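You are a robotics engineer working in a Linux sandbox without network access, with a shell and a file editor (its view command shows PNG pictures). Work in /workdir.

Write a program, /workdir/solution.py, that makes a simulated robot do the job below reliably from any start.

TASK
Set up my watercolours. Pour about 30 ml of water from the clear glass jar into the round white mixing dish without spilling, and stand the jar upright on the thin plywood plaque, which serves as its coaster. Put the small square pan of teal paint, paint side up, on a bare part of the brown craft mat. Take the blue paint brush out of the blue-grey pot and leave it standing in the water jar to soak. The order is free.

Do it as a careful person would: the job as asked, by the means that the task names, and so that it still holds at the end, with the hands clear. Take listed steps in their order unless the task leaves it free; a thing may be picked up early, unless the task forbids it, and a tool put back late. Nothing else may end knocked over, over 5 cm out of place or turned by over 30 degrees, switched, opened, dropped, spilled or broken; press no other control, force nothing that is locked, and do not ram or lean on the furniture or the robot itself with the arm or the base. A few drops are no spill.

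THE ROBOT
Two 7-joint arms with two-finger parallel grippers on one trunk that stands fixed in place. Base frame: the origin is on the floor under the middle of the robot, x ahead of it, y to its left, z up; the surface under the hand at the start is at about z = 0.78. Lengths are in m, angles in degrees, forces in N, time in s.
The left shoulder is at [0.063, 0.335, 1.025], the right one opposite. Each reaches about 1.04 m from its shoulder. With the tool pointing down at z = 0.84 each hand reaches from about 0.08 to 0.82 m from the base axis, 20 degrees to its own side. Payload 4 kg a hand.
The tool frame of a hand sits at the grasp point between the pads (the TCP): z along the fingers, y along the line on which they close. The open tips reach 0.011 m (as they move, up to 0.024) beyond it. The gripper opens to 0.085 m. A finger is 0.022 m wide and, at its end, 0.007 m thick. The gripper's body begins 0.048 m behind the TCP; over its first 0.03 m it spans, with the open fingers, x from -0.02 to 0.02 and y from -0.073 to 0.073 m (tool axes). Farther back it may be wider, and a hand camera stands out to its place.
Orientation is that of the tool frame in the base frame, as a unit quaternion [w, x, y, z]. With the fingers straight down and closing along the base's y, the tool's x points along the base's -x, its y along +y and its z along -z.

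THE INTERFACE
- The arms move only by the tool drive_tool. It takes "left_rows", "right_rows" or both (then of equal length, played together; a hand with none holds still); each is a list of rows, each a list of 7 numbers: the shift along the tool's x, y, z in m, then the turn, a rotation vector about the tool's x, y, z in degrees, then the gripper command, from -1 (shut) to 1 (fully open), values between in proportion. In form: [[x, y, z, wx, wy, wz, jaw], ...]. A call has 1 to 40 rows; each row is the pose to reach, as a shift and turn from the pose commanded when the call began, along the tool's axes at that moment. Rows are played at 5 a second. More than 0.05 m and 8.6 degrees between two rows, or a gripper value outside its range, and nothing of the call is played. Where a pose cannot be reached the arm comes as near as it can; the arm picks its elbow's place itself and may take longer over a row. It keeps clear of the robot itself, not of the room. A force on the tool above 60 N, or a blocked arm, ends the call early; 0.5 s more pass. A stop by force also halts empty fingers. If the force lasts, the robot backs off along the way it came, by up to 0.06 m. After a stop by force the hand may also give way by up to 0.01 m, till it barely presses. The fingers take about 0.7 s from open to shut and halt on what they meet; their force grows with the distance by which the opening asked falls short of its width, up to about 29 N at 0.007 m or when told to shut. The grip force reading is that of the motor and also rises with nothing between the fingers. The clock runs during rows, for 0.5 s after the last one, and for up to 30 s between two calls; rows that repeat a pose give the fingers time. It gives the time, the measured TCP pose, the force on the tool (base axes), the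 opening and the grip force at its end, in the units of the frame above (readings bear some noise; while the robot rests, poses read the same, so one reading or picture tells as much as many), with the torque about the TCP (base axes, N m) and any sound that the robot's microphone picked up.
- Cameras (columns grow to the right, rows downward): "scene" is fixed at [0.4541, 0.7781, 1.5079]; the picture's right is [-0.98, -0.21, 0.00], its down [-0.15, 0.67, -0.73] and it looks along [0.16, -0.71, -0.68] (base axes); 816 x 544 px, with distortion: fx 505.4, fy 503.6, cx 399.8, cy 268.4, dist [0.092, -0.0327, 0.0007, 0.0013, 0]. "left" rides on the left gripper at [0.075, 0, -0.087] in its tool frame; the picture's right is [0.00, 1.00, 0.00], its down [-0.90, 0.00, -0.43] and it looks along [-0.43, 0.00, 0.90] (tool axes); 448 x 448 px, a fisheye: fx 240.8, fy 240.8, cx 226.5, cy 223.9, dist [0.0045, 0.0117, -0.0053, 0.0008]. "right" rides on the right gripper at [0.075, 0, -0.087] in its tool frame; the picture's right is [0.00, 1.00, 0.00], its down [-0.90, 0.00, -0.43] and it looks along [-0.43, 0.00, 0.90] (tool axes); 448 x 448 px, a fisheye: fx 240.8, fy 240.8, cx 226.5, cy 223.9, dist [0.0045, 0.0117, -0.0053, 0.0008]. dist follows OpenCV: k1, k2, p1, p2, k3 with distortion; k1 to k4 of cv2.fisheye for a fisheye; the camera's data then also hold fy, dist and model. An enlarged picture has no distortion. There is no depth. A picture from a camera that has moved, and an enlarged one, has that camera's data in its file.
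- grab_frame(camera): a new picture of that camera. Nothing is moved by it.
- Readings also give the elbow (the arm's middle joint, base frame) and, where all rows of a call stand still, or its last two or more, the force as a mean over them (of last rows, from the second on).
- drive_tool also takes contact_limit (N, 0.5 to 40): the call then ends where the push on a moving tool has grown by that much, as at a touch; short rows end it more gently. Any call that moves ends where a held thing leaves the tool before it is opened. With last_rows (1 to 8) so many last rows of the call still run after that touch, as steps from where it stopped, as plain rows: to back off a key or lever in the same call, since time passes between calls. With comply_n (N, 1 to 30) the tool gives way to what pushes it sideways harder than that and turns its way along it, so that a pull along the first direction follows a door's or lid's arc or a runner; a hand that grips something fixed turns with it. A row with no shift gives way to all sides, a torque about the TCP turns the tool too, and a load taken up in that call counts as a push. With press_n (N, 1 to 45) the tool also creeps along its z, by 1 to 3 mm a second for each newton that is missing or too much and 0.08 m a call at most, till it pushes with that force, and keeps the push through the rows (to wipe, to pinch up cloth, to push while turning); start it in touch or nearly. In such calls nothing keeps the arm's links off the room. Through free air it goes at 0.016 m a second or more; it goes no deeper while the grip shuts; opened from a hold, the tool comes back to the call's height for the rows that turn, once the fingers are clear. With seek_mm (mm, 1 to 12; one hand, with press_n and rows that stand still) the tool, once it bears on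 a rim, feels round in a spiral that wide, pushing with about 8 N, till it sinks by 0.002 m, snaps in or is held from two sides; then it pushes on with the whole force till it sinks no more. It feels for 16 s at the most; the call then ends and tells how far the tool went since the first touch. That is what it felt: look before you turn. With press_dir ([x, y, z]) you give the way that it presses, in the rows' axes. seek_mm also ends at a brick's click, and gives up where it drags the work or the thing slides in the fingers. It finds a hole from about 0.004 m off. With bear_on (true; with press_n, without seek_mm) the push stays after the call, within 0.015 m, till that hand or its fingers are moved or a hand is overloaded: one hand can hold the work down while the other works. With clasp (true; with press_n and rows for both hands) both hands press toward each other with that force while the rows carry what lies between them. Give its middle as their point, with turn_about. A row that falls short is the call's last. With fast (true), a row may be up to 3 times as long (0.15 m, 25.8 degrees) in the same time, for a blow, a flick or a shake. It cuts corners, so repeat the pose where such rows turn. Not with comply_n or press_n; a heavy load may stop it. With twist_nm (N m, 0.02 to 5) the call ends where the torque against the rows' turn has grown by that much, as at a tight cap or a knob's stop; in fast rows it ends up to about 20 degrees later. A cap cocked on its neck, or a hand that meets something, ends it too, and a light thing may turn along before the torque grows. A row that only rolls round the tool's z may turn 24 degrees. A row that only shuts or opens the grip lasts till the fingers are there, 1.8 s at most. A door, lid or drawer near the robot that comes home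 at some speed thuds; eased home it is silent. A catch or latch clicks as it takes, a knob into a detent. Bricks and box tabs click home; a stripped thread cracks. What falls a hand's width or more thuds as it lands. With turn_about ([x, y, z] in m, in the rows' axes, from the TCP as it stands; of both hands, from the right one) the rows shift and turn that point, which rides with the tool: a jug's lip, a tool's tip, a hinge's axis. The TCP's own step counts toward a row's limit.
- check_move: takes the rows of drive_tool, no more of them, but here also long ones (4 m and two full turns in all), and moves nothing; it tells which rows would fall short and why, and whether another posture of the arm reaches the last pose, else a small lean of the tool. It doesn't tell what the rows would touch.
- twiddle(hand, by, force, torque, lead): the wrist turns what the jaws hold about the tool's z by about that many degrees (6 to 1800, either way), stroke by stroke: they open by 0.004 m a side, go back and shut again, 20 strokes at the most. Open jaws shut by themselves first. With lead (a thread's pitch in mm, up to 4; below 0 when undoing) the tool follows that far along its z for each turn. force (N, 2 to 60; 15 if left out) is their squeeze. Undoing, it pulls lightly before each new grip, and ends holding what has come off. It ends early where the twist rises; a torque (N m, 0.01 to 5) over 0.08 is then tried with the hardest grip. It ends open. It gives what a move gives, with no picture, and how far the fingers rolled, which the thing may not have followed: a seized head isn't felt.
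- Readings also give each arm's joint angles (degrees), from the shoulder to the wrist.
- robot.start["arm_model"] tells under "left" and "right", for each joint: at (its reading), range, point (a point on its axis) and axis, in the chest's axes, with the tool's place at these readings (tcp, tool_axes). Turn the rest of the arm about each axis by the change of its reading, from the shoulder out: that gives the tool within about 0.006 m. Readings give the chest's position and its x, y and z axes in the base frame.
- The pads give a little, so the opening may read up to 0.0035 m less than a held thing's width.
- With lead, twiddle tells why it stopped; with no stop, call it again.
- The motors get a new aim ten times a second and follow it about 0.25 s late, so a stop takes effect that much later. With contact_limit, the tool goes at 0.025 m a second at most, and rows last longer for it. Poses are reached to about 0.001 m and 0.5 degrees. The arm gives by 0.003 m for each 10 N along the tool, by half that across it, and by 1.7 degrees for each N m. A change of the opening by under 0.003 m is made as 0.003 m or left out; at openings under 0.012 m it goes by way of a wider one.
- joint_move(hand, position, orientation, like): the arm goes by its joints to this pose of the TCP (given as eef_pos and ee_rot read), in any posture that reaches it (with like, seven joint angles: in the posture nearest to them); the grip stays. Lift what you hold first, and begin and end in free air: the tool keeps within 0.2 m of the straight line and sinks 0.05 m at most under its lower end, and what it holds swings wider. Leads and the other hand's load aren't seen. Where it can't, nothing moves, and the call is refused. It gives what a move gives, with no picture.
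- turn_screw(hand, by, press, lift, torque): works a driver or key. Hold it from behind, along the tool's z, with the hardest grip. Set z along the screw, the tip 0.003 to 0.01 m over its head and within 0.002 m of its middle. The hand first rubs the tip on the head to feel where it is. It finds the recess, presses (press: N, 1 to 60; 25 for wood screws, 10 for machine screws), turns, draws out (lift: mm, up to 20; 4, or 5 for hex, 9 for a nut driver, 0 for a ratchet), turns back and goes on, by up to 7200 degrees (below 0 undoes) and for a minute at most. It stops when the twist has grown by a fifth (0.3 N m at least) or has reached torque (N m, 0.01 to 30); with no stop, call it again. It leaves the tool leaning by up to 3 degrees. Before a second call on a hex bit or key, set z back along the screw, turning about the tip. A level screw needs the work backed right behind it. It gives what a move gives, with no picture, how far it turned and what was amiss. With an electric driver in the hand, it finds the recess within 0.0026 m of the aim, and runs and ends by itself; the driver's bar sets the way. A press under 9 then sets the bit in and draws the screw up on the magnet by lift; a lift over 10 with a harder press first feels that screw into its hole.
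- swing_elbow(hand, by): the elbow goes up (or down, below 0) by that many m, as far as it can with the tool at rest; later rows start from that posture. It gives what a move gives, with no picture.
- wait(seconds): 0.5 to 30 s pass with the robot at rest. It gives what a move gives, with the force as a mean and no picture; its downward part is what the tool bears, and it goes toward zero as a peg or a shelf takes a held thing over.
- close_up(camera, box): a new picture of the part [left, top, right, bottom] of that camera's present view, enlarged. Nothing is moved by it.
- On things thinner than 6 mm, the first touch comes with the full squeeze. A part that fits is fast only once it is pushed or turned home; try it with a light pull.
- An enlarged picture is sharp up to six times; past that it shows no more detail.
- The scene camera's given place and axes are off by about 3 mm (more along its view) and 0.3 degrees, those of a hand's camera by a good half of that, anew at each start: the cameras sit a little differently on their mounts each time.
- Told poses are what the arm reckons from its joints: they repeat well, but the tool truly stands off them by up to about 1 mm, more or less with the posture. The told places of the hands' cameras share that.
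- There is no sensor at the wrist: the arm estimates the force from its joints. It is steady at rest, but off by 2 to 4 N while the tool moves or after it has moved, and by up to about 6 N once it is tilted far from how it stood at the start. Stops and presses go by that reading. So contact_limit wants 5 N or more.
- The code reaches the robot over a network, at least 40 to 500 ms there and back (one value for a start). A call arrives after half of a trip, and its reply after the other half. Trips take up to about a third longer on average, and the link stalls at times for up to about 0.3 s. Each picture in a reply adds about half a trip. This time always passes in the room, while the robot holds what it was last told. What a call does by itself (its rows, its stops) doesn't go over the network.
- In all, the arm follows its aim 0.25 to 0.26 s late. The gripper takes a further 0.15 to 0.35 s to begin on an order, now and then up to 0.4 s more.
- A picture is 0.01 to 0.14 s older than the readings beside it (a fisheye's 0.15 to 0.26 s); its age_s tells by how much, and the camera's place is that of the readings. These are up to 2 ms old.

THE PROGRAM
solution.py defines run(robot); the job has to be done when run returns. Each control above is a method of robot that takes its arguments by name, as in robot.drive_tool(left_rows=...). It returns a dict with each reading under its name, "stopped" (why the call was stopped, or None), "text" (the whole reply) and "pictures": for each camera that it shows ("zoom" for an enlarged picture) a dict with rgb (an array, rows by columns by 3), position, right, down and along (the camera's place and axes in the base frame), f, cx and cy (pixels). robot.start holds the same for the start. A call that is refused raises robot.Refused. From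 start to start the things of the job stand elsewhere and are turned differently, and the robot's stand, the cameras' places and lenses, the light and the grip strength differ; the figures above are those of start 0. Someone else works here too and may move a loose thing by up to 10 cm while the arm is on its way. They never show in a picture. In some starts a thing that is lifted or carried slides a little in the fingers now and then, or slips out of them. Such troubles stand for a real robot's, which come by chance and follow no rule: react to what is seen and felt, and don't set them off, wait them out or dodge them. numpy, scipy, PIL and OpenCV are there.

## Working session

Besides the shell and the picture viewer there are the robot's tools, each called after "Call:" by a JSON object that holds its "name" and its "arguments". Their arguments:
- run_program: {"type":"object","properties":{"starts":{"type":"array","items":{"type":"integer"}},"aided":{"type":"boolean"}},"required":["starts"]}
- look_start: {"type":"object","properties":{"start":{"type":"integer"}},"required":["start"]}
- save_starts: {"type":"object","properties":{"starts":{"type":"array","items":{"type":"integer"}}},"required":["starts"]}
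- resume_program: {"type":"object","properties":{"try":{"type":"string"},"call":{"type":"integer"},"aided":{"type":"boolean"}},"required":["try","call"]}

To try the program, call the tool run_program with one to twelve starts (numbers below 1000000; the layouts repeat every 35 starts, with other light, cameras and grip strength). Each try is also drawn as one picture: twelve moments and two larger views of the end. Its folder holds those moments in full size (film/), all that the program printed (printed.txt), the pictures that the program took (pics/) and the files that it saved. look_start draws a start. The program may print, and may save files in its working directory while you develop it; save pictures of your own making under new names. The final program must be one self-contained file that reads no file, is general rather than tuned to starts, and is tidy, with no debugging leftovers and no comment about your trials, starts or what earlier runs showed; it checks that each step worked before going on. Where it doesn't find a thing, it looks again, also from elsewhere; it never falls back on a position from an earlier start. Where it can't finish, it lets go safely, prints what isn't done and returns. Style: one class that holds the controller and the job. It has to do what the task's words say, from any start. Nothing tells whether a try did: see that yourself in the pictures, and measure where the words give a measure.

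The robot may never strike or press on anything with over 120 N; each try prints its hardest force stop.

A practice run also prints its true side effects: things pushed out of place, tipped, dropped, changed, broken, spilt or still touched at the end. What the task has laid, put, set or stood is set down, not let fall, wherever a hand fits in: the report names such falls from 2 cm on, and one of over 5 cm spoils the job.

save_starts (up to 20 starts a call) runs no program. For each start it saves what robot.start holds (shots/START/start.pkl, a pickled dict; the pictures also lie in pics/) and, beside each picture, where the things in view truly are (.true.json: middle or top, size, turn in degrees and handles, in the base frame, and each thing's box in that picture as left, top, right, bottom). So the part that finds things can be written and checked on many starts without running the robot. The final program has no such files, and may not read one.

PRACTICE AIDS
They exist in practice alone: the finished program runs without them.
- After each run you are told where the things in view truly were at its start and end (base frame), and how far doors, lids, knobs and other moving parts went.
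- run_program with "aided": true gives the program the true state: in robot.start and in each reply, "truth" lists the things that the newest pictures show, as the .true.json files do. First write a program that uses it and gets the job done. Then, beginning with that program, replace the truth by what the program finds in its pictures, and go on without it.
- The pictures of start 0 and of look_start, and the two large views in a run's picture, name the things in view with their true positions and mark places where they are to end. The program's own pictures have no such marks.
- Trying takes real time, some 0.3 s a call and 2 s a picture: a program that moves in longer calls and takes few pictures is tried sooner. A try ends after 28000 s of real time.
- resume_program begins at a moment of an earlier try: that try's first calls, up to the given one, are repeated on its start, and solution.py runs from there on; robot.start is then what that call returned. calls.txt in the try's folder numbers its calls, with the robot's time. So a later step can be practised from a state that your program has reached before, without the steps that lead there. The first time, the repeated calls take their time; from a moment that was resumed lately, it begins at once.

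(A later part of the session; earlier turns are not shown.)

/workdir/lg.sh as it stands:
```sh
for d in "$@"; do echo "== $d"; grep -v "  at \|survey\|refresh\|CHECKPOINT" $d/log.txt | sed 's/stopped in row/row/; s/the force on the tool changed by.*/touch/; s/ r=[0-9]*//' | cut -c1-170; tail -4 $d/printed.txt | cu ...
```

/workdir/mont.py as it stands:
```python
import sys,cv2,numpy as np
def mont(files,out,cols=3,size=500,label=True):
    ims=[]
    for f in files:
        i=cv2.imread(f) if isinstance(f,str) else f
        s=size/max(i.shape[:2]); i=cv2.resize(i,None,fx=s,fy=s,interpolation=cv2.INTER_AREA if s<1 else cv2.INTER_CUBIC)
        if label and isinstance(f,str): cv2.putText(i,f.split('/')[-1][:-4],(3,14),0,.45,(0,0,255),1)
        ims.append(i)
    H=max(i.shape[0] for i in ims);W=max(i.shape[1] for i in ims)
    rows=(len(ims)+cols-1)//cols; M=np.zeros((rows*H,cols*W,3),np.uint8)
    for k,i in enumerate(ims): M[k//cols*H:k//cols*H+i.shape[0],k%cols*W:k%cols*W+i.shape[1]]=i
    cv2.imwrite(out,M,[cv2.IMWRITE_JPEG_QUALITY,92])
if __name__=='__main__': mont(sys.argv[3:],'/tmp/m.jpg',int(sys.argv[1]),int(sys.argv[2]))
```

View /workdir/runs/024_start87/film.png

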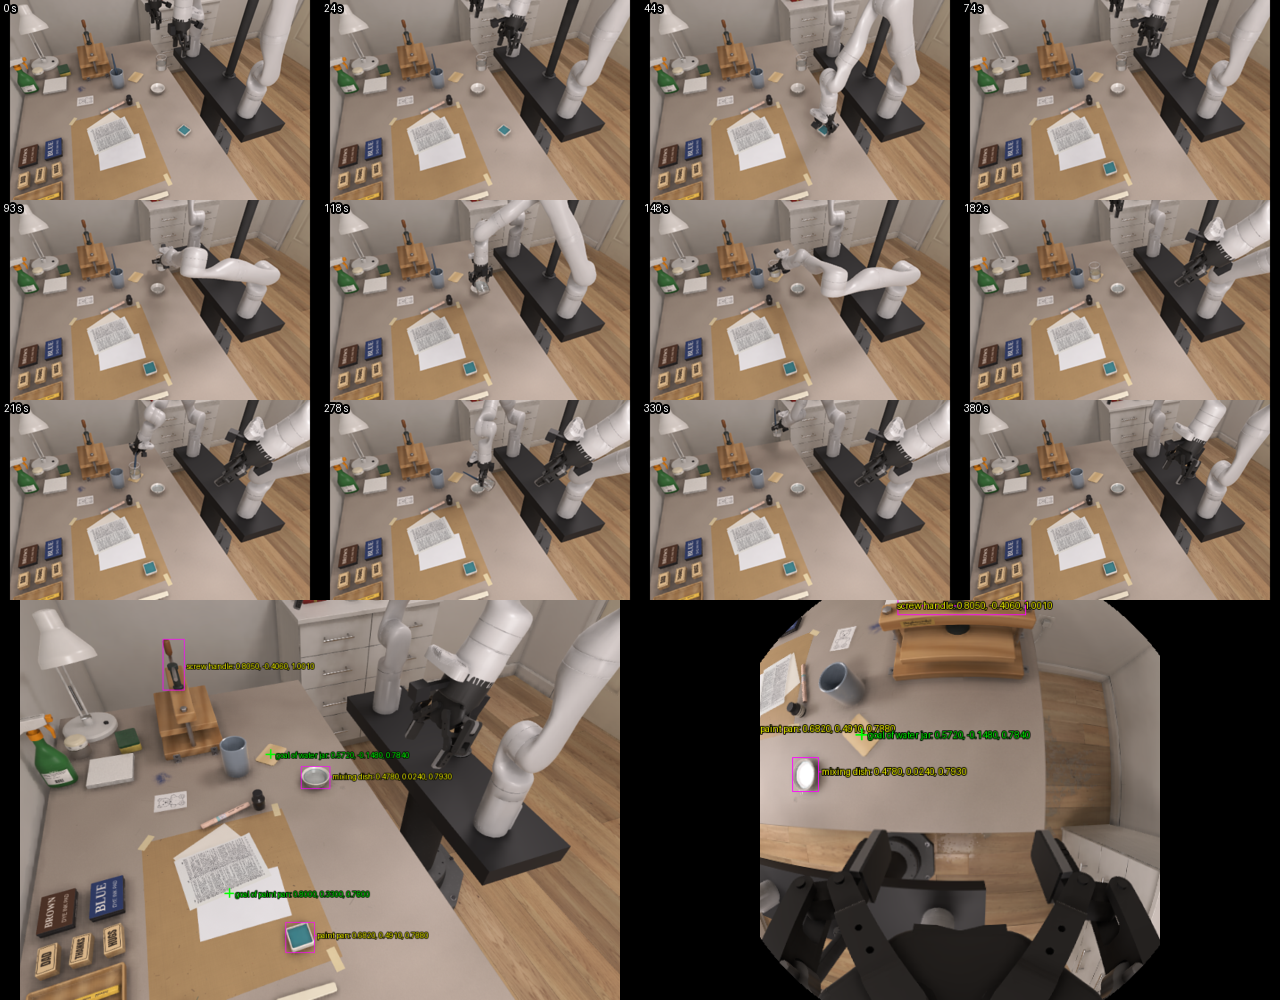

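```bash
cd /workdir; cat runs/024_start87/log.txt | grep  "survey\|plaque\|poured\|step\|gauge False\|lowered" | sed 's/ r=[0-9]*//' | cut -c1-190 | head -64; ls runs/024_start87 | grep -v zoom | tr '\n' ' '
```

```text
[4 t=19] survey dish [0. 2.] 0.94
[4 t=19] survey jar [0. 2.] 0.92
[4 t=19] survey mat [ 6. -4.] 0.51
[4 t=19] survey pan [0. 0.] 0.87
[4 t=19] survey plaque [1. 1.] 0.89
[4 t=19] survey pot [-1.  0.] 0.76
[8 t=19] step place_pan
[19 t=46] refresh plaque [-1.  1.] 0.87
[23 t=56]   lowered 0.8 F [-1.6, -0.7, 4.6]
[30 t=72] survey dish [0.6 2.6] 0.93
[30 t=72] survey jar [1.2 3.2] 0.91
[30 t=72] survey mat [ 6.7 -3.3] 0.52
[30 t=72] survey pan [0. 1.] 0.88
[30 t=72] survey plaque [1. 1.] 0.89
[30 t=72] survey pot [-1.2 -0.2] 0.76
[34 t=72] step handle_jar
[45 t=99] gauge False [-1.4  0.3  0.6] tilt 0.7 0 ml 139.6 [1.   0.71]
[48 t=101] refresh plaque [-1.1  0.9] 0.87
[53 t=113] gauge False [-1.3  0.7 -0.1] tilt 0.5 0 ml 137.7 [1.   0.73]
[56 t=118] gauge False [-1.5  1.   1.1] tilt 54.4 54 ml 323.2 [0.86]
[61 t=130] gauge False [-1.7  0.6  0.3] tilt 0.3 0 ml 108.6 [1.   0.71]
[61 t=130] poured left 31.017
[63 t=130] refresh plaque [-1.1  0.9] 0.87
[67 t=137] gauge False [-1.2  0.6  0.7] tilt 0.4 0 ml 323.2 [1.]
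[69 t=139] gauge False [-1.7  1.   0.6] tilt 0.5 0 ml 323.2 [1.]
[71 t=141] gauge False [-1.1  1.6  0.9] tilt 0.5 1 ml 323.2 [1.]
[74 t=143] refresh plaque [-3.1 -3.1] 0.57
[76 t=148] gauge False [-2.   0.5  0.3] tilt 0.8 0 ml 108.7 [1.   0.79]
[78 t=154]   lowered 0.7 F [-1.0, 2.4, -0.7]
[85 t=174] survey dish [-1.   1.7] 0.91
[85 t=174] survey jar [0. 2.] 0.78
[85 t=174] survey mat [ 1.3 -2.7] 0.52
[85 t=174] survey pan [0. 1.] 0.89
[85 t=174] survey plaque [-1.1  0.9] 0.63
[85 t=174] survey pot [-1.3 -0.3] 0.76
[89 t=174] step soak_brush
[118 t=230] survey dish [-0.3  2.3] 0.93
[118 t=230] survey jar [1.2 1.2] 0.82
[118 t=230] survey mat [-4. -2.] 0.52
[118 t=230] survey pan [0. 1.] 0.88
[118 t=230] survey plaque [-157. -485.] 0.67
[118 t=230] survey pot [ 0.4 -0.6] 0.8
[122 t=230] step handle_jar
[133 t=258] gauge False [1.5 1.1 0.1] tilt 1.3 0 ml 125.0 [0.94 0.53]
[136 t=260] refresh plaque [ -84. -442.] 0.02
[141 t=272] gauge False [ 1.3  1.6 -0.5] tilt 0.7 0 ml 128.5 [0.9  0.48]
[144 t=278] gauge False [ 0.3  2.1 -1. ] tilt 54.9 55 ml 323.2 [0.88]
[149 t=290] gauge False [1.8 0.4 0.1] tilt 1.9 0 ml 118.2 [0.88 0.65]
[149 t=290] poured right 21.408
[151 t=290] refresh plaque [-120. -392.] 0.0
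[155 t=298] gauge False [ 1.4  1.  -0. ] tilt 1.5 0 ml 119.5 [0.88 0.66]
[158 t=304] gauge False [ 0.   2.6 -0.9] tilt 55.4 55 ml 323.2 [0.88]
[163 t=316] gauge False [ 1.6  0.5 -0.5] tilt 1.5 0 ml 109.8 [0.89 0.57]
[163 t=316] poured right 29.84
[165 t=316] refresh plaque [-134. -392.] 0.0
[169 t=326] gauge False [0.3 0.2 0.6] tilt 0.6 0 ml 323.2 [0.94]
[171 t=328] gauge False [1.6 0.5 0.5] tilt 0.6 0 ml 323.2 [0.94]
[173 t=330] gauge False [1.1 0.8 0.5] tilt 0.8 0 ml 323.2 [0.94]
[176 t=333] refresh plaque [ -84. -576.] 0.43
[178 t=338] gauge False [1.2 0.1 0.6] tilt 0.9 0 ml 115.1 [0.94 0.58]
[180 t=343]   lowered -2.8 F [0.8, 0.8, -2.5]
[187 t=358] survey dish [-1.2  0.8] 0.91
[187 t=358] survey jar [-7588.   574.] 0.33
[187 t=358] survey mat [-3.3 -1.3] 0.52
calls.txt ck008.pkl ck034.pkl ck054.pkl ck089.pkl ck122.pkl ck142.pkl ck156.pkl film film.png log.txt pics printed.txt solution.py v003_left_left.pkl v004_right_right.pkl v012_left_left.pkl v014_left_left.pkl v018_left_left.pkl v019_right_right.pkl v029_left_left.pkl v030_right_right.pkl v038_left_left.pkl v047_left_left.pkl v048_right_right.pkl v054_left_left.pkl v057_left_left.pkl v062_left_left.pkl v063_right_right.pkl v073_left_left.pkl v074_right_right.pkl v084_left_left.pkl v085_right_right.pkl v093_left_left.pkl v094_right_right.pkl v108_left_left.pkl v109_right_right.pkl v117_left_left.pkl v118_right_right.pkl v126_right_right.pkl v135_left_left.pkl v136_right_right.pkl v142_right_right.pkl v145_right_right.pkl v150_left_left.pkl v151_right_right.pkl v156_right_right.pkl v159_right_right.pkl v164_left_left.pkl v165_right_right.pkl v175_left_left.pkl v176_right_right.pkl v186_left_left.pkl v187_right_right.pkl v194_left_left.pkl v195_right_right.pkl v202_left_left.pkl v203_right_right.pkl 
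```

```bash
cd /workdir; cat runs/024_start82/log.txt | grep -v "survey [dmp][iao]\|refresh [dp][iao]\|CHECKP" | sed 's/ r=[0-9]*//' | cut -c1-170 | sed -n 1,140p
```

```text
[4 t=18] survey jar [2. 2.] 0.76
[4 t=18] survey plaque [0. 2.] 0.87
[6 t=18] brush jar [-226.5  317.1   -1.4] tilt 31.1 26 hd 139 0.02
[8 t=18] brush pot [ 1.3  2.3 -1.5] tilt 26.0 26 hd -90 0.95
[8 t=18] step place_pan
[10 t=29] choose left 0 0.293 0.0 True
[11 t=34]   at left [0.4753 0.3729 0.9129] 30 [-14.3, 23.9, -11.0, 103.4, 5.2, 53.2, -29.1] F [-0.3, 0.7, 1.3] 0.0853
[12 t=34] near pan [1. 2.] 0.93
[12 t=34] locate pan [0.8 2.3] 1.0
[13 t=36]   at left [0.476  0.3758 0.8443] 32 [-12.5, 30.4, -8.6, 108.5, 6.7, 41.5, -32.2] F [-0.3, -0.7, 2.9] 0.0853
[14 t=36] near pan [ 4.8 34.3] 0.93
[14 t=36] locate pan [ 4.5 34.4] 1.0
[15 t=39]   at left [0.4749 0.3772 0.8038] 33 [-12.6, 35.0, -8.6, 110.6, 8.8, 34.9, -34.5] F [1.6, -0.5, 1.4] 0.0853
[16 t=41] TROUBLE the pan is not in the fingers
[18 t=45]   at left [0.476  0.3771 0.8786] 33 [-13.8, 27.2, -10.1, 105.8, 6.3, 47.8, -32.2] F [-1.0, -0.8, -2.2] 0.0685
[23 t=54] survey jar [1.2 1.2] 0.78
[23 t=54] survey plaque [2. 2.] 0.87
[25 t=54] brush jar [-233.2  300.8   -2.4] tilt 31.1 26 hd 180 0.09
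[27 t=54] brush pot [ 1.1  2.1 -2. ] tilt 25.9 26 hd -90 0.95
[27 t=54] step place_pan
[29 t=61] choose left 0 0.383 0.0 True
[30 t=65]   at left [0.4662 0.2904 0.914 ] 36 [-3.4, 22.8, -12.0, 105.1, 5.9, 52.6, -46.7] F [0.7, -1.5, 0.1] 0.0853
[31 t=65] near pan [1.5 3.4] 0.93
[31 t=65] locate pan [1.5 2.5] 1.0
[32 t=67]   at left [0.4655 0.2919 0.8439] 34 [-2.3, 29.7, -10.6, 110.3, 8.0, 40.9, -46.9] F [0.2, -0.8, 1.3] 0.0853
[33 t=67] near pan [1.5 2.5] 0.93
[33 t=67] locate pan [1.5 3.1] 1.0
[34 t=70]   at left [0.4661 0.2913 0.8035] 34 [-1.1, 34.3, -9.0, 112.3, 9.2, 34.2, -48.0] F [-0.1, -0.6, 1.0] 0.0853
[36 t=74]   at left [0.4658 0.2917 0.8219] 34 [-2.8, 32.1, -11.1, 111.7, 9.7, 36.8, -48.4] F [-1.1, -0.6, -0.4] 0.05
[38 t=74] refresh jar [-45.6  78.4] 0.31
[38 t=74] refresh plaque [-2.1 -0.1] 0.89
[39 t=74] choose left 19 2.029 0.349 True
[40 t=79]   at left [0.7116 0.4352 0.8213] 0 [-15.5, 61.3, -17.7, 49.0, 16.3, 71.7, 1.7] F [-0.8, -0.4, -0.2] 0.05
[41 t=81]   at left [0.712  0.4362 0.8211] 0 [-15.6, 61.5, -17.7, 48.8, 16.3, 71.8, 1.8] F [0.1, 0.2, 0.1] 0.05
[42 t=84] STOP drive_tool stopped in row 13 (left hand): the force on the tool changed by as much as was asked; the commanded pose now lies on the row's line, as far alon
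[42 t=84]   lowered 0.6 F [-0.1, -0.7, 2.7]
[44 t=88]   at left [0.7118 0.4358 0.8794] 0 [-14.9, 58.0, -17.3, 44.9, 15.2, 78.5, 2.1] F [-0.5, -1.5, -0.7] 0.068
[49 t=105] survey jar [2.4 2.4] 0.78
[49 t=105] survey plaque [-0.1  1.9] 0.87
[51 t=105] brush jar [-204.3  279.7   -3.2] tilt 31.2 26 hd -82 0.03
[53 t=105] brush pot [ 1.1  3.1 -0.6] tilt 26.0 26 hd -91 0.94
[53 t=105] step handle_jar
[55 t=113] choose left 11 2.063 0.0 True
[56 t=119]   at left [0.5124 0.1992 0.9314] -75 [-26.1, 34.7, -13.6, 113.3, -63.5, 54.9, 138.8] F [0.1, -2.1, 1.0] 0.0853
[57 t=119] near jar [3.5 1.5] 1.0
[58 t=119] gauge True [ 3.3  0.2 -2.6] tilt 0.0 0 ml 139.7 [1.   0.82]
[59 t=122]   at left [0.5222 0.1652 0.8837] -75 [-23.3, 42.2, -16.4, 114.2, -70.5, 47.9, 146.7] F [-1.0, 0.7, 3.4] 0.0848
[60 t=122] gauge True [ 3.4  0.  -2.7] tilt 0.0 0 ml 139.5 [1.   0.83]
[61 t=126]   at left [0.5355 0.1178 0.8485] -75 [-17.9, 47.6, -19.3, 113.1, -77.9, 40.8, 151.4] F [1.3, -0.5, 1.4] 0.0848
[64 t=131] gauge False [ 3.3  0.5 -2.1] tilt 0.4 0 ml 139.2 [1.   0.74]
[65 t=133]   at left [0.5351 0.1173 0.8676] -74 [-17.9, 44.7, -19.3, 113.5, -76.8, 41.4, 148.1] F [1.0, -1.0, -2.4] 0.0735
[67 t=133] refresh plaque [-2.1  1.9] 0.89
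[68 t=133] choose left 10 2.935 0.109 True
[69 t=136]   at left [0.5344 0.1177 0.8696] -74 [-18.0, 44.5, -19.3, 113.6, -76.7, 41.5, 147.8] F [2.8, -1.5, -3.1] 0.0735
[70 t=140]   at left [0.4152 0.3061 0.8695] -80 [-41.1, 41.4, -6.9, 118.8, -51.4, 61.9, 157.5] F [0.9, -0.9, -2.6] 0.0735
[72 t=144] gauge False [ 3.3 -0.2 -2.5] tilt 0.7 0 ml 137.9 [0.97 0.71]
[72 t=144] ready [-0.4 -0.3  0.2] [ 0.  -0.3 -0. ]
[73 t=144] near dish [4.8 2.8] 0.92
[73 t=144] locate dish [2.7 2.6] 0.95
[73 t=144] prepour left -80.0 139.234
[74 t=150]   at left [0.4256 0.2438 0.8733] -80 [20.2, 22.4, 10.3, 115.1, -7.0, 42.8, 74.5] F [0.4, -0.2, -3.6] 0.0735
[75 t=150] gauge False [ 2.6  2.9 -1.4] tilt 54.9 54 ml 323.2 [0.92]
[75 t=150] ready [-0.4 -0.4  0.3] [-0.3  1.   0. ]
[76 t=150] near dish [3.3 3.2] 0.77
[78 t=158]   at left [0.4131 0.3066 0.8706] -80 [-42.5, 41.3, -8.5, 118.9, -50.5, 61.2, 156.4] F [0.1, -1.3, -1.7] 0.0735
[80 t=162] gauge False [ 3.1  0.4 -2.5] tilt 0.3 0 ml 107.8 [1.   0.67]
[80 t=162] ready [-0.5 -0.3  0.1] [ 0.  -0.1 -0. ]
[80 t=162] poured left 31.413
[82 t=162] refresh plaque [-2.1  1.9] 0.89
[83 t=162] choose left 11 0.968 0.907 True
[84 t=170]   at left [ 0.6067 -0.219   0.8701] -76 [21.3, 57.1, -20.4, 78.8, -76.7, 21.8, 116.8] F [1.7, 0.6, -2.0] 0.0735
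[85 t=170] gauge False [ 3.5 -0.  -2.7] tilt 0.3 0 ml 323.2 [1.]
[85 t=170] ready [-0.1 -0.4  0.4] [-0.3  0.3  0. ]
[86 t=172]   at left [ 0.6    -0.25    0.8697] -76 [25.0, 58.2, -19.6, 75.9, -75.7, 20.4, 113.4] F [0.9, -0.7, -2.7] 0.0735
[87 t=172] gauge False [ 2.7  0.5 -2.3] tilt 0.2 0 ml 323.2 [0.98]
[87 t=172] ready [-0.5 -0.2  0.3] [-0.4  0.4  0. ]
[88 t=174]   at left [ 0.5907 -0.2862  0.8691] -75 [29.7, 59.5, -17.3, 71.8, -73.5, 20.2, 107.0] F [0.4, -0.9, -2.7] 0.0735
[89 t=174] gauge False [ 3.3  0.1 -2.3] tilt 0.5 0 ml 323.2 [1.]
[89 t=174] ready [-0.6 -0.1 -0.1] [-0.3  0.1 -0. ]
[90 t=176]   at left [ 0.5843 -0.3179  0.8689] -75 [34.0, 60.7, -15.4, 68.2, -72.1, 18.5, 102.5] F [1.5, -0.1, -3.1] 0.0735
[92 t=176] refresh plaque [-2.1  1.9] 0.68
[94 t=181] gauge False [ 3.4 -0.3 -2.3] tilt 0.8 0 ml 107.8 [1.   0.79]
[94 t=181] ready [-0.2 -0.5  0. ] [ 0.  -0.3 -0. ]
[95 t=182]   at left [ 0.5836 -0.3179  0.8692] -75 [34.6, 60.4, -14.2, 68.0, -71.2, 19.4, 100.6] F [-0.1, -0.2, -3.0] 0.0735
[96 t=186]   lowered -0.1 F [2.7, -2.2, 3.1]
[98 t=190]   at left [ 0.5679 -0.2595  0.8933] -75 [25.2, 54.5, -23.6, 80.7, -77.8, 15.4, 114.4] F [-0.4, -0.6, 1.3] 0.0853
[103 t=202] survey jar [ 3. -2.] 1.0
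[103 t=202] survey plaque [2.9 1.9] 0.65
[105 t=202] brush jar [-157.  -160.6   -2.4] tilt 31.0 26 hd -90 0.0
[107 t=202] brush pot [ 1.3  2.2 -1.4] tilt 26.0 26 hd -90 0.95
[107 t=202] step soak_brush
[109 t=210] choose right 12 3.839 0.0 True
[110 t=217]   at right [ 0.6982 -0.1901  1.0224] 120 [8.2, 35.3, -23.7, 72.0, 40.6, 59.2, 81.5] F [-1.4, 2.2, -1.3] 0.0552
[112 t=217] near pot [-1.6 -0.6] 0.83
[114 t=217] brush pot [-0.1 -1.6  0.5] tilt 25.1 26 hd -91 0.92
[115 t=220]   at right [ 0.7152 -0.2006  0.9883] 119 [8.4, 38.7, -21.9, 72.2, 42.7, 56.4, 80.2] F [-0.1, 2.4, 0.6] 0.0552
[116 t=223]   at right [ 0.7426 -0.2118  0.9367] 120 [7.9, 44.0, -19.8, 72.1, 45.3, 50.5, 79.0] F [-1.3, 3.5, 0.5] 0.0552
[118 t=229]   at right [ 0.7429 -0.2112  1.0587] 120 [7.5, 39.8, -23.5, 57.2, 39.1, 67.5, 90.3] F [0.0, 2.1, 0.2] 0.0101
[120 t=229] brush hand [ 1.4 -2.6 -3.4] tilt 25.9 28 hd -94 0.62
[121 t=229] choose right 183 2.997 0.0 True
[122 t=231]   at right [ 0.743  -0.2116  1.0655] 120 [7.6, 39.7, -23.6, 56.1, 38.9, 68.5, 91.0] F [-1.1, 4.0, -0.4] 0.0101
[123 t=235]   at right [ 0.5398 -0.3498  1.066 ] 65 [11.0, 25.8, -9.0, 78.1, 34.3, 85.8, 43.8] F [-0.9, 3.7, -1.3] 0.0101
[125 t=235] brush hand [ 0.3 -0.6 -6.7] tilt 23.2 24 hd -147 0.81
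[127 t=235] near jar [ 0.2 -4.8] 0.91
[128 t=238]   at right [ 0.5376 -0.3497  1.0683] 64 [10.9, 26.6, -10.4, 77.4, 35.9, 88.0, 42.1] F [-1.4, 2.8, -0.9] 0.0101
[131 t=248]   at right [ 0.5452 -0.3029  1.0182] 64 [15.9, 31.5, -10.5, 78.8, 35.9, 85.0, 34.8] F [-1.7, 3.8, -1.1] 0.0556
[136 t=258] survey jar [ 2.2 -0.8] 0.96
[136 t=258] survey plaque [111. 684.] 0.61
[138 t=258] brush jar [ 1.1  2.2 -2.2] tilt 31.4 31 hd -142 0.66
[140 t=258] brush pot [160.  201.7   1.6] tilt 26.6 31 hd 132 0.05
[140 t=258] step handle_jar
[142 t=268] choose left 14 1.152 0.0 True
[143 t=273]   at left [ 0.5442 -0.2486  0.9316] -60 [36.3, 44.0, -14.5, 92.4, 27.4, -10.0, -11.3] F [0.8, 0.6, 0.3] 0.0853
[144 t=273] near jar [ 5.4 -1.6] 0.92
[145 t=273] gauge True [ 3.9  0.6 -1.6] tilt 0.0 0 ml 131.4 [0.93 0.45]
[146 t=276]   at left [ 0.5613 -0.2759  0.8833] -60 [38.2, 51.6, -13.0, 86.4, 27.2, -11.6, -10.3] F [0.4, -1.7, 1.6] 0.0853
[147 t=276] gauge True [ 3.8  0.4 -1.4] tilt 0.0 0 ml 131.1 [0.92 0.48]
[148 t=279]   at left [ 0.5857 -0.3179  0.8494] -60 [39.6, 59.7, -14.1, 75.0, 27.9, -7.9, -10.0] F [1.1, -0.4, 1.4] 0.0853
[151 t=285] gauge False [ 3.6 -0.1 -1.9] tilt 1.5 0 ml 125.5 [0.93 0.57]
[152 t=287]   at left [ 0.5869 -0.3185  0.8663] -60 [38.7, 58.4, -15.9, 74.5, 28.5, -5.5, -9.8] F [-0.2, -2.1, -2.7] 0.0729
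[154 t=287] refresh plaque [107. 687.] 0.53
[155 t=287] choose left 10 3.452 0.285 True
[156 t=290]   at left [ 0.5864 -0.3181  0.8701] -60 [38.6, 58.0, -16.1, 74.5, 28.5, -5.1, -9.8] F [-1.0, -0.9, -2.7] 0.0729
[158 t=299]   at left [0.4142 0.3053 0.8702] -80 [-79.9, 91.6, -93.7, 117.6, 47.9, 55.6, 54.2] F [0.9, 0.1, -1.2] 0.0729
[160 t=303] gauge False [ 2.7 -1.9 -2.9] tilt 1.8 0 ml 126.6 [0.91 0.61]
[160 t=303] ready [ 0.   0.8 -0.9] [ 0.1 -0.2  0. ]
[161 t=303] near dish [4.5 0.4] 0.76
[161 t=303] locate dish [2.4 1.6] 0.92
[161 t=303] prepour left -80.0 139.234
[162 t=308]   at left [0.425  0.2427 0.8726] -80 [-33.9, 48.3, -76.9, 113.4, 53.1, 64.5, 14.1] F [0.5, 0.1, -1.5] 0.0729
[163 t=308] gauge False [ 1.8  2.4 -2.5] tilt 53.8 54 ml 323.2 [0.88]
[163 t=308] ready [-0.3  0.9 -0.7] [-0.7  1.  -0. ]
[164 t=308] near dish [3.  0.3] 0.54
[166 t=316]   at left [0.4144 0.3059 0.8698] -80 [-80.0, 91.1, -92.9, 117.4, 47.0, 55.0, 55.3] F [-0.2, -2.1, -2.1] 0.0729
[168 t=320] gauge False [ 2.5 -1.9 -3.5] tilt 1.8 0 ml 119.4 [0.93 0.59]
[168 t=320] ready [ 0.4  0.5 -1.1] [ 0.  -0.3 -0. ]
[168 t=320] poured left 19.843
[170 t=320] refresh plaque [107. 687.] 0.49
[171 t=320] choose left 10 3.272 0.168 True
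[172 t=325]   at left [0.4141 0.3061 0.87  ] -80 [-79.9, 91.1, -93.0, 117.2, 46.9, 55.4, 55.7] F [1.3, -1.9, -2.3] 0.0729
```

View /workdir/runs/024_start82/film.png

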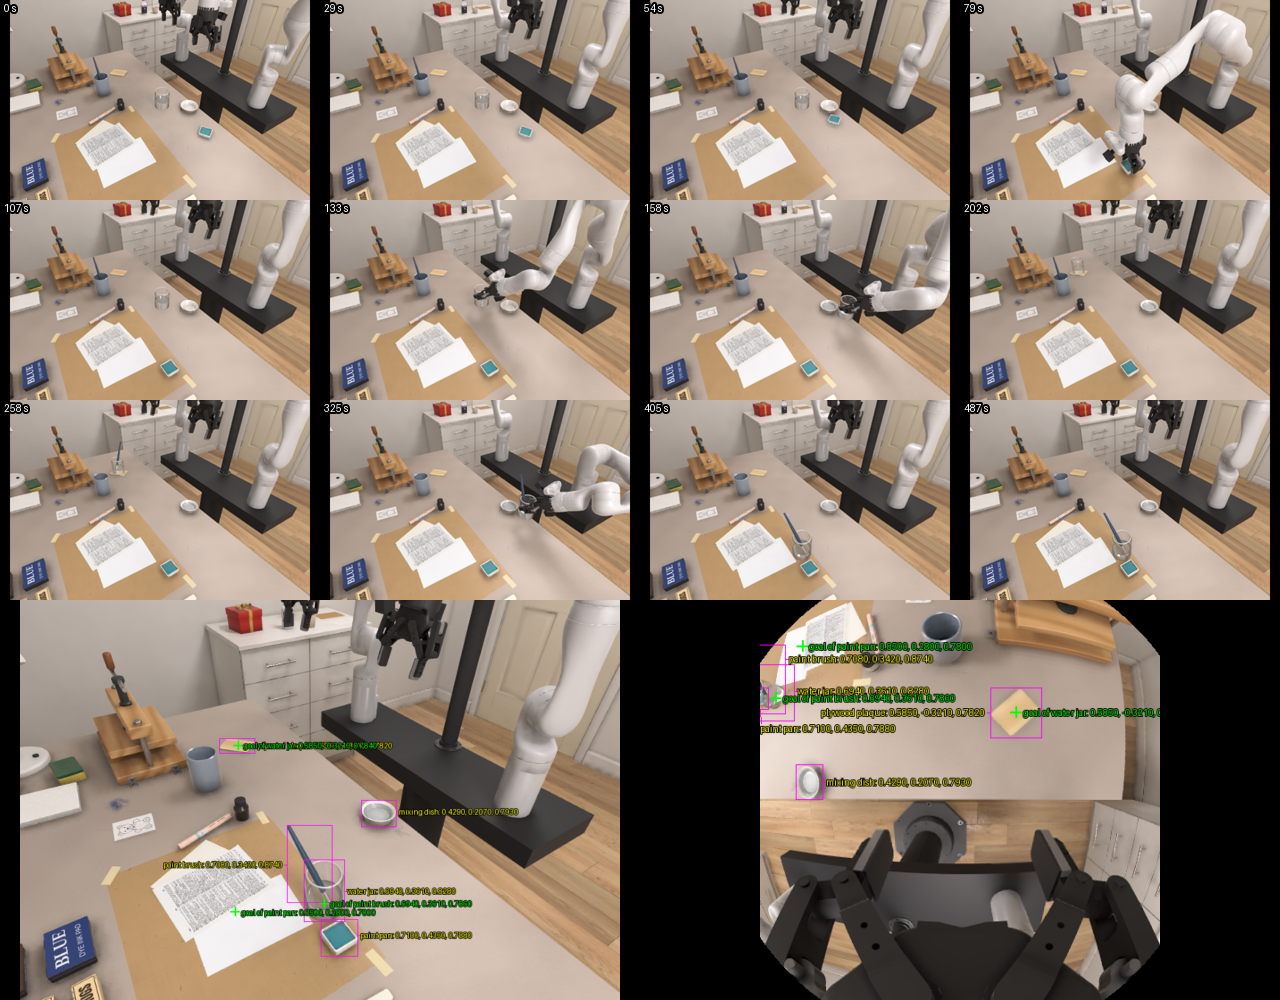

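```bash
cd /workdir; cat runs/024_start88/log.txt | grep -v "survey [dmp][iao]\|refresh [dpj][iao]\|CHECKP\|brush [jp]" | sed 's/ r=[0-9]*//; s/ F \[.*\]//' | cut -c1-150 | sed -n '17,64p'; echo ...; grep "survey plaque\|TROUBLE\|step\|poured" runs/024_start88/log.txt | sed 's/ r=[0-9]*//'
```

```text
[23 t=57]   lowered 1.1
[25 t=61]   at left [0.672  0.4998 0.8767] 0 [-13.1, 52.7, 6.2, 54.7, -5.1, 72.9, 18.7] 0.068
[30 t=72] survey jar [0.2 3.2] 0.94
[30 t=72] survey plaque [1. 2.] 0.86
[34 t=72] step handle_jar
[36 t=81] choose left 6 3.389 0.0 True
[37 t=88]   at left [0.4019 0.1418 0.9315] -99 [-16.6, 33.5, -10.1, 116.0, -52.7, 64.9, 145.1] 0.0848
[38 t=88] near jar [ 3.4 -1.6] 1.0
[39 t=88] gauge True [ 1.9 -1.9 -2.3] tilt 0.0 0 ml 140.7 [1.  0.9]
[40 t=91]   at left [0.3973 0.1037 0.8826] -100 [-13.0, 40.0, -13.0, 118.9, -59.1, 55.4, 151.7] 0.0848
[41 t=91] gauge True [ 1.9 -1.6 -1.9] tilt 0.0 0 ml 140.5 [1.   0.85]
[42 t=95]   at left [0.3895 0.0568 0.8495] -100 [-8.6, 45.2, -16.9, 120.6, -67.2, 47.2, 157.1] 0.0848
[45 t=101] gauge False [ 1.5 -2.4 -3.2] tilt 0.7 0 ml 138.7 [1.   0.72]
[46 t=103]   at left [0.3899 0.0559 0.8666] -100 [-8.5, 42.6, -16.9, 120.3, -65.8, 48.6, 153.8] 0.0728
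[48 t=103] refresh plaque [-1.1  1.9] 0.89
[49 t=103] choose left 13 3.861 0.109 True
[50 t=106]   at left [0.3891 0.0558 0.8701] -100 [-8.5, 42.1, -16.9, 120.4, -65.6, 48.9, 153.3] 0.0728
[51 t=114]   at left [0.3299 0.472  0.8693] -65 [-60.6, 42.5, 8.3, 114.7, -43.1, 75.4, 166.0] 0.0721
[53 t=118] gauge False [ 2.4 -0.8 -2.7] tilt 3.6 3 ml 140.1 [0.95 0.92]
[53 t=118] ready [-1.5 -0.1 -2.7] [ 0.3 -2.8 -0. ]
[54 t=118] near dish [2.2 1.2] 0.94
[54 t=118] locate dish [2.4 1.4] 0.98
[54 t=118] prepour left -65.0 138.683
[55 t=124]   at left [0.3582 0.4086 0.8747] -65 [0.4, 16.0, 16.3, 125.8, -3.7, 39.5, 82.6] 0.0721
[56 t=124] gauge False [ 1.4  1.8 -1.6] tilt 54.7 54 ml 323.2 [0.96]
[56 t=124] ready [-0.4 -0.   1.2] [0.1 0.9 0. ]
[57 t=124] near dish [3. 2.] 0.76
[59 t=132]   at left [0.3294 0.4691 0.872 ] -64 [-59.5, 39.9, 8.4, 116.3, -42.8, 73.1, 164.0] 0.0721
[61 t=136] gauge False [ 2.2 -0.8 -2.7] tilt 0.7 1 ml 110.9 [0.99 0.94]
[61 t=136] ready [-0.1  0.   0.1] [-0.1  0.1 -0. ]
[61 t=136] poured left 27.801
[63 t=136] refresh plaque [-1.1  3.9] 0.88
[64 t=136] choose left 13 0.911 0.0 True
[65 t=140]   at left [0.3296 0.4685 0.9019] -64 [-59.2, 35.7, 8.5, 115.7, -41.5, 76.4, 160.5] 0.0721
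[66 t=148]   at left [ 0.4806 -0.2314  0.9004] -65 [44.5, 41.3, -3.5, 102.0, -136.4, 18.5, 150.6] 0.0721
[67 t=148] gauge False [ 0.8 -0.4 -2.4] tilt 0.1 0 ml 323.2 [1.]
[67 t=148] ready [-0.1 -0.3  0.4] [-0.2  0.7 -0. ]
[68 t=150]   at left [ 0.4674 -0.2607  0.9025] -65 [49.3, 42.0, -1.8, 99.3, -138.7, 16.3, 149.5] 0.0721
[69 t=150] gauge False [ 0.7 -0.8 -2.3] tilt 0.2 0 ml 323.2 [1.]
[69 t=150] ready [-0.1 -0.1  0.4] [-0.3  0.7 -0. ]
[70 t=152]   at left [ 0.4505 -0.2923  0.9017] -65 [54.7, 43.3, 0.7, 96.2, -141.3, 14.3, 148.2] 0.0721
[71 t=152] gauge False [ 0.9 -0.  -2.6] tilt 0.2 0 ml 323.2 [1.]
[71 t=152] ready [-0.3  0.1  0.9] [-0.3  0.7 -0. ]
[72 t=155]   at left [ 0.433  -0.3197  0.8727] -64 [60.8, 47.6, 5.8, 94.1, -144.2, 16.9, 146.7] 0.0721
[74 t=155] refresh plaque [-1.1  1.9] 0.58
[76 t=160] gauge False [ 1.8 -0.8 -3.1] tilt 0.8 1 ml 110.8 [1.   0.85]
[76 t=160] ready [ 0.2 -0.1  0.1] [-0.1 -0.1 -0. ]
[77 t=162]   at left [ 0.4336 -0.3213  0.8719] -65 [62.1, 47.7, 7.1, 93.8, -145.4, 16.6, 146.8] 0.0721
...
[4 t=20] survey plaque [1. 2.] 0.85
[8 t=20] step place_pan
[30 t=72] survey plaque [1. 2.] 0.86
[34 t=72] step handle_jar
[61 t=136] poured left 27.801
[85 t=185] survey plaque [ 2.9 -0.1] 0.57
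[89 t=185] step soak_brush
[118 t=247] survey plaque [ -39. -310.] 0.7
[122 t=247] step handle_jar
[228 t=462] TROUBLE the pouring doesn't come off
[239 t=492] survey plaque [ -41. -311.] 0.72
[259 t=510] step handle_jar
[286 t=568] poured left 3.684
[300 t=596] poured left 10.6
[314 t=625] poured left 22.426
[328 t=653] poured left 28.316
[334 t=653] TROUBLE no clear way for the left hand
[346 t=684] survey plaque [ -41.1 -311.1] 0.73
[366 t=703] step handle_jar
[373 t=720] TROUBLE the jar doesn't show clearly
[378 t=732] survey plaque [ -41.1 -311.1] 0.7
[398 t=752] step handle_jar
[405 t=769] TROUBLE the jar doesn't show clearly
[410 t=782] survey plaque [ -41.1 -311.1] 0.71
[424 t=798] step handle_jar
[432 t=817] TROUBLE the right hand fell short of its aim
[437 t=828] survey plaque [ -41.2 -311.2] 0.71
```

```bash
cd /workdir; cat runs/024_start90/log.txt | grep -v "survey [mp][ao]\|refresh [pj][ao]\|CHECKP\|brush [jp]" | sed 's/ r=[0-9]*//; s/ F \[.*\]//' | cut -c1-190 | sed -n '17,110p'
```

```text
[22 t=50] STOP drive_tool stopped in row 20 (left hand): the held thing left the tool; the commanded pose is now the measured one
[22 t=50]   at left [0.6447 0.4854 0.824 ] 1 [-11.9, 51.7, 6.4, 67.3, -5.7, 61.5, 17.8] 0.0367
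[22 t=50] TROUBLE the left hand was stopped: stopped in row 20 (left hand): the held thing left the tool; the commanded pose is now the measured one
[24 t=54]   at left [0.6447 0.4852 0.8992] 1 [-11.9, 47.0, 6.7, 62.2, -5.1, 71.1, 17.2] 0.0679
[29 t=64] survey dish [4.6 5.6] 0.76
[29 t=64] survey jar [1.2 5.2] 0.83
[29 t=64] survey plaque [4. 4.] 0.88
[33 t=64] step place_pan
[35 t=73] choose left 0 0.128 0.0 True
[36 t=78]   at left [0.5913 0.4574 0.9147] 0 [-12.6, 38.1, 1.9, 76.7, -1.5, 65.1, 14.9] 0.0851
[37 t=78] near pan [0. 4.] 0.93
[37 t=78] locate pan [-0.4  4.6] 0.95
[38 t=80]   at left [0.5896 0.4588 0.8426] 2 [-13.3, 43.1, 0.9, 81.8, -0.8, 55.2, 12.2] 0.0851
[39 t=80] near pan [-0.4  4.6] 0.94
[39 t=80] locate pan [-0.2  4.2] 1.0
[40 t=83]   at left [0.5901 0.4586 0.8044] 2 [-13.3, 46.3, 0.9, 83.6, -0.9, 50.2, 12.3] 0.0851
[42 t=87]   at left [0.5895 0.459  0.8219] 2 [-13.4, 44.8, 0.8, 82.8, -0.9, 52.5, 12.4] 0.05
[44 t=87] refresh dish [1.2 6.2] 0.59
[44 t=87] refresh plaque [-0.1  3.9] 0.86
[45 t=87] choose left 27 1.453 0.0 True
[46 t=91]   at left [0.6875 0.4996 0.8221] 0 [-14.8, 58.1, 0.9, 53.5, -0.7, 68.3, 15.5] 0.05
[47 t=92]   at left [0.6883 0.5001 0.822 ] 0 [-14.9, 58.2, 0.8, 53.2, -0.6, 68.5, 16.0] 0.05
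[48 t=96]   lowered 1.1
[50 t=100]   at left [0.6883 0.4999 0.877 ] 0 [-15.0, 55.5, 0.8, 48.5, -0.8, 76.1, 15.6] 0.0679
[55 t=116] survey dish [3.2 6.2] 0.76
[55 t=116] survey jar [0.4 4.4] 0.85
[55 t=116] survey plaque [1.9 3.9] 0.88
[59 t=116] step handle_jar
[61 t=124] choose right 46 1.63 0.0 True
[62 t=130]   at right [0.3527 0.1161 0.9315] 100 [-9.3, 52.0, -63.0, 114.9, -29.5, 11.0, 97.4] 0.0851
[63 t=130] near jar [-0.5  1.5] 0.89
[64 t=130] gauge True [ 0.1 -0.9  2. ] tilt 0.0 0 ml 140.3 [0.91 0.85]
[65 t=133]   at right [0.3473 0.1432 0.8837] 101 [-4.0, 60.1, -61.4, 114.1, -27.0, 3.8, 99.2] 0.0851
[66 t=133] gauge True [-0.2 -0.5  2.2] tilt 0.0 0 ml 140.4 [0.89 0.88]
[67 t=137]   at right [0.3374 0.1923 0.8495] 100 [3.7, 66.4, -60.3, 110.4, -25.7, -2.3, 98.7] 0.0851
[70 t=142] gauge False [0. 0. 2.] tilt 0.6 0 ml 138.1 [0.94 0.68]
[71 t=145]   at right [0.3383 0.1921 0.8664] 100 [3.6, 63.6, -60.3, 110.2, -26.5, -0.5, 97.2] 0.0728
[73 t=145] refresh dish [  -4.2 -109.2] 0.23
[73 t=145] refresh plaque [-0.1 23.9] 0.15
[74 t=145] choose right 48 3.544 0.789 True
[75 t=147]   at right [0.3385 0.1922 0.8702] 100 [4.0, 62.4, -59.9, 110.1, -26.8, 0.0, 96.7] 0.0728
[76 t=152]   at right [ 0.4244 -0.024   0.8698] 108 [-23.4, 59.5, -52.4, 104.6, -18.9, 38.3, 111.3] 0.0728
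[77 t=152] gauge False [-0.9  0.2  0.4] tilt 1.4 0 ml 323.2 [0.96]
[77 t=152] ready [-0.4 -0.1 -1.3] [-0.2 -0.8 -0. ]
[78 t=154]   at right [ 0.4015 -0.0464  0.8699] 110 [-27.4, 58.9, -53.5, 109.1, -18.0, 37.6, 113.6] 0.0728
[79 t=154] gauge False [-0.8  0.2  0.7] tilt 1.6 0 ml 323.2 [0.96]
[79 t=154] ready [-0.1 -0.1 -1.1] [ 0.  -0.9 -0. ]
[80 t=156]   at right [ 0.3831 -0.0634  0.87  ] 110 [-30.2, 58.4, -53.9, 112.1, -17.6, 37.8, 114.6] 0.0728
[82 t=160] gauge False [-0.4 -0.5  1.3] tilt 1.4 0 ml 134.8 [0.96 0.67]
[82 t=160] ready [-0.3 -0.2 -0.6] [ 0.2 -0.4  0. ]
[83 t=160] near dish [-2.2  0.8] 0.84
[83 t=160] locate dish [-1.   0.8] 0.83
[83 t=160] prepour right 110.0 138.131
[84 t=166]   at right [ 0.3573 -0.0079  0.8725] 110 [36.1, 30.1, -15.7, 102.9, 10.3, 48.1, 53.1] 0.0728
[85 t=166] gauge False [-0.1  0.1 -0.2] tilt 54.3 55 ml 323.2 [0.97]
[85 t=166] ready [ 0.1 -0.3 -2.2] [-0.1  0.1 -0. ]
[86 t=166] near dish [-2.4  1.4] 0.74
[88 t=174]   at right [ 0.3789 -0.0694  0.8701] 110 [-30.8, 57.1, -52.7, 113.7, -20.0, 37.3, 117.6] 0.0728
[90 t=178] gauge False [-0.3 -1.   1.3] tilt 0.1 0 ml 106.1 [0.96 0.67]
[90 t=178] ready [-0.2 -0.1 -0.6] [-0.   0.5  0. ]
[90 t=178] poured right 32.051
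[92 t=178] refresh dish [3.6 7.4] 0.95
[92 t=178] refresh plaque [3.9 5.9] 0.49
[93 t=178] choose right 48 3.53 0.0 True
[94 t=181]   at right [ 0.3786 -0.0692  0.8816] 110 [-31.1, 55.5, -53.5, 113.6, -20.4, 38.5, 116.7] 0.0728
[95 t=184]   at right [ 0.3521 -0.0936  0.8686] 110 [-35.3, 56.5, -53.5, 118.6, -18.9, 36.5, 119.6] 0.0728
[97 t=184] refresh dish [3.6 7.4] 0.95
[97 t=184] refresh plaque [3.9 3.9] 0.57
[99 t=188] gauge False [-0.7 -1.2  1. ] tilt 0.1 0 ml 107.0 [0.98 0.67]
[99 t=188] ready [-0.2 -0.2 -0.6] [-0.1  0.5  0. ]
[100 t=190]   at right [ 0.3522 -0.0936  0.8688] 110 [-35.4, 56.4, -53.5, 118.6, -18.9, 36.5, 119.6] 0.0728
[101 t=194] STOP drive_tool stopped in row 13 (right hand): the force on the tool changed by as much as was asked; the commanded pose now lies on the row's line, as far along as the tool got
[101 t=194]   lowered 0.2
[103 t=198]   at right [ 0.374  -0.1517  0.8963] 110 [-42.9, 53.0, -53.3, 113.4, -16.2, 49.0, 119.1] 0.0851
[108 t=212] survey dish [3.6 5.4] 0.79
[108 t=212] survey jar [2. 2.] 0.96
[108 t=212] survey plaque [1.9 3.9] 0.64
[112 t=212] step soak_brush
[114 t=220] choose right 6 2.313 0.0 True
[115 t=227]   at right [ 0.6209 -0.1334  1.0275] 104 [16.0, 40.2, -30.7, 60.9, 41.4, 84.8, 61.0] 0.0553
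[117 t=227] near pot [-1.6  1.4] 0.88
[120 t=230]   at right [ 0.628  -0.143   0.9892] 105 [15.0, 41.7, -29.8, 65.5, 42.7, 79.6, 59.4] 0.0553
[121 t=234]   at right [ 0.6425 -0.1604  0.9343] 105 [12.4, 45.1, -29.6, 70.0, 45.5, 72.7, 57.0] 0.0553
[123 t=240]   at right [ 0.6435 -0.1606  1.0565] 105 [13.8, 40.7, -30.6, 54.4, 41.4, 88.5, 67.9] 0.0101
[125 t=240] brush hand [-0.3 -0.2 -0.8] tilt 27.1 27 hd -91 0.8
[126 t=240] choose right 155 2.366 0.0 True
[127 t=242]   at right [ 0.6433 -0.1608  1.0597] 105 [13.9, 40.6, -30.6, 53.9, 41.4, 88.9, 68.2] 0.0101
[128 t=247]   at right [ 0.3729 -0.1398  1.0594] 110 [20.6, 19.7, -38.0, 89.4, 29.3, 91.8, 47.5] 0.0101
[130 t=247] brush hand [ 0.3 -0.9 -5.3] tilt 20.0 22 hd -72 0.8
[132 t=247] near jar [-0.8 -0.8] 0.9
[133 t=250]   at right [ 0.3736 -0.1426  1.0637] 110 [18.5, 18.7, -38.2, 89.1, 27.6, 91.3, 50.0] 0.0101
[136 t=260]   at right [ 0.3624 -0.1029  1.0199] 110 [25.4, 24.2, -37.3, 90.4, 28.9, 87.9, 41.9] 0.0556
[141 t=270] survey dish [2.3 4. ] 0.78
[141 t=270] survey jar [1.2 3.2] 0.93
```

```bash
cd /workdir; grep "survey plaque\|TROUBLE\|step\|poured" runs/024_start90/log.txt | sed 's/ r=[0-9]*//' | cut -c1-120 | tail -22; echo; for d in runs/020* runs/024*; do echo $d $(grep "survey plaque" $d/log.txt | awk '{print $NF}' | head -6) '|' $(grep "refresh plaque" $d/log.txt | awk '{print $NF}'| head -6); done; cat dev/sets.py dev/off.py
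```

```text
[90 t=178] poured right 32.051
[108 t=212] survey plaque [1.9 3.9] 0.64
[112 t=212] step soak_brush
[141 t=270] survey plaque [ 340. -536.] 0.68
[145 t=270] step handle_jar
[173 t=335] poured right 6.807
[187 t=362] poured right 12.063
[194 t=370] TROUBLE the dish is not where it was
[205 t=399] survey plaque [ 339. -536.] 0.67
[209 t=399] step handle_jar
[210 t=407] TROUBLE no clear way for the left hand
[213 t=412] survey plaque [ 340.9 -536.1] 0.67
[217 t=412] step handle_jar
[218 t=420] TROUBLE no clear way for the right hand
[221 t=424] survey plaque [ 340.9 -536.1] 0.67
[225 t=424] step handle_jar
[226 t=432] TROUBLE no clear way for the left hand
[229 t=437] survey plaque [ 338.9 -536.1] 0.67
[233 t=437] step handle_jar
[238 t=452] TROUBLE the jar doesn't show clearly
[243 t=466] survey plaque [ 340.8 -536.2] 0.67
[247 t=466] end 12.063182868266765 ['the water is not poured']

runs/020_start72 0.88 0.88 0.87 0.88 0.88 0.88 | 0.89 0.89 0.92 0.88 0.88 0.72
runs/020_start73 0.87 0.87 0.64 0.55 0.66 | 0.89 0.89 0.89
runs/020_start75 0.89 0.89 0.62 0.57 0.58 | 0.89 0.88 0.88 0.88 0.88
runs/020_start77 0.88 0.88 0.69 0.62 | 0.89 0.89 0.89
runs/020_start78 0.9 0.9 0.66 0.59 | 0.9 0.9 0.9
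runs/020_start79 0.92 0.82 0.64 0.64 | 0.91 0.91 0.91
runs/020_start80 0.9 0.89 0.67 0.6 | 0.86 0.86 0.86
runs/020_start81 0.89 0.89 0.64 0.59 | 0.87 0.21 0.87
runs/024_start72 0.88 0.87 0.57 0.63 0.52 0.6 | 0.88 0.93 0.88 0.65
runs/024_start82 0.87 0.87 0.87 0.65 0.61 0.6 | 0.89 0.89 0.89 0.68 0.53 0.49
runs/024_start83 0.9 0.91 0.73 0.6 | 0.91 0.91 0.91 0.64
runs/024_start84 0.89 0.89 0.61 0.55 0.69 | 0.88 0.91 0.87 0.74
runs/024_start85 0.81 0.82 0.69 0.65 | 0.9 0.9 0.9 0.58
runs/024_start86 0.88 0.89 0.66 0.58 | 0.87 0.9 0.87 0.79
runs/024_start87 0.89 0.89 0.63 0.67 0.72 | 0.87 0.87 0.87 0.57 0.02 0.0
runs/024_start88 0.85 0.86 0.57 0.7 0.72 0.73 | 0.89 0.89 0.88 0.58 0.39 0.38
runs/024_start89 0.89 0.89 0.57 0.65 0.55 0.56 | 0.9 0.9 0.9 0.62
runs/024_start90 0.88 0.88 0.88 0.64 0.68 0.67 | 0.82 0.86 0.15 0.49 0.57 0.4
runs/024_start91 0.88 0.88 0.64 0.58 | 0.85 0.88 0.87 0.69
runs/024_start92 0.9 0.9 0.78 0.71 | 0.89 0.9 0.88 0.51
from off import *
import os
def surveys(limit=3):
    """pairs of first-pose survey views with truth"""
    out=[]
    for k in range(36,41):
        d=pickle.load(open(f'/workdir/runs/006_start{k}/survey.pkl','rb')); vs=[dict(d['views'][h]) for h in HANDS]
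        for v in vs: v['desk']=desk(v)
        out.append((f'006_{k}',vs,d))
    for r in sorted(glob.glob('/workdir/runs/*')):
        fs=sorted(glob.glob(r+'/v*_left_left.pkl')); seen=[]
        for f in fs:
            n=int(os.path.basename(f)[1:4]); g=f'{r}/v{n+1:03d}_right_right.pkl'
            if not os.path.exists(g): continue
            v,d=V(f)
            if np.linalg.norm(np.array(d['state']['left_eef_pos'])-[.42,.2,1.16])>.01 or np.linalg.norm(np.array(d['state']['right_eef_pos'])-[.42,-.2,1.16])>.01: continue
            w,d=V(g)
            if not all(NAMES[n] in d['truth'] for n in ('jar','pan','brush','plaque')): continue
            key=(tuple(true(d,'jar').round(2)),tuple(true(d,'pan').round(2)),tuple(true(d,'brush').round(1)))
            if key in seen: continue
            seen.append(key); out.append((f'{os.path.basename(r)}_{n}',[v,w],d))
    return out
import sys,pickle,glob,numpy as np,cv2,time
sys.path.insert(0,'/workdir/dev'); sys.path.insert(0,'/workdir')
from core import *
from mont import mont
np.set_printoptions(precision=4,suppress=True,linewidth=200)
NAMES={'jar':'water jar','dish':'mixing dish','pan':'paint pan','plaque':'plywood plaque','pot':'brush pot','mat':'craft mat','brush':'paint brush'}
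class R: start={}
def W(d=None):
    s=Watercolours(R())
    if d: s.state=d['state']; s.at=dict(d['at']); s.held=d['held']
    return s
def L(p): return pickle.load(open(sorted(glob.glob('/workdir/runs/'+p))[0],'rb'))
def true(d,n):
    T=d['truth'][NAMES[n]]; return np.array(T.get('centre',T.get('top')))
def desk(v,fallback=None):
    s=W(); pts=s.on_table(s.grid((0.38, -0.55), (0.62, 0.55), 0.01)).reshape(-1,3)
    c=np.stack([s.sample(v,ch,pts) for ch in np.eye(3)],1); c=c[c[:,1]>np.log(np.percentile(v['rgb'],85)+8)-.5]
    return np.median(c,0) if len(c)>500 or fallback is None else fallback
def V(p):
    d=L(p) if not p.startswith('/') else pickle.load(open(p,'rb')); v=dict(d['view']); fb=d.get('desk',{}).get(d['cam'])
    v['desk']=desk(v,fb) if v.get('model')=='fisheye' else fb
    return v,d
```

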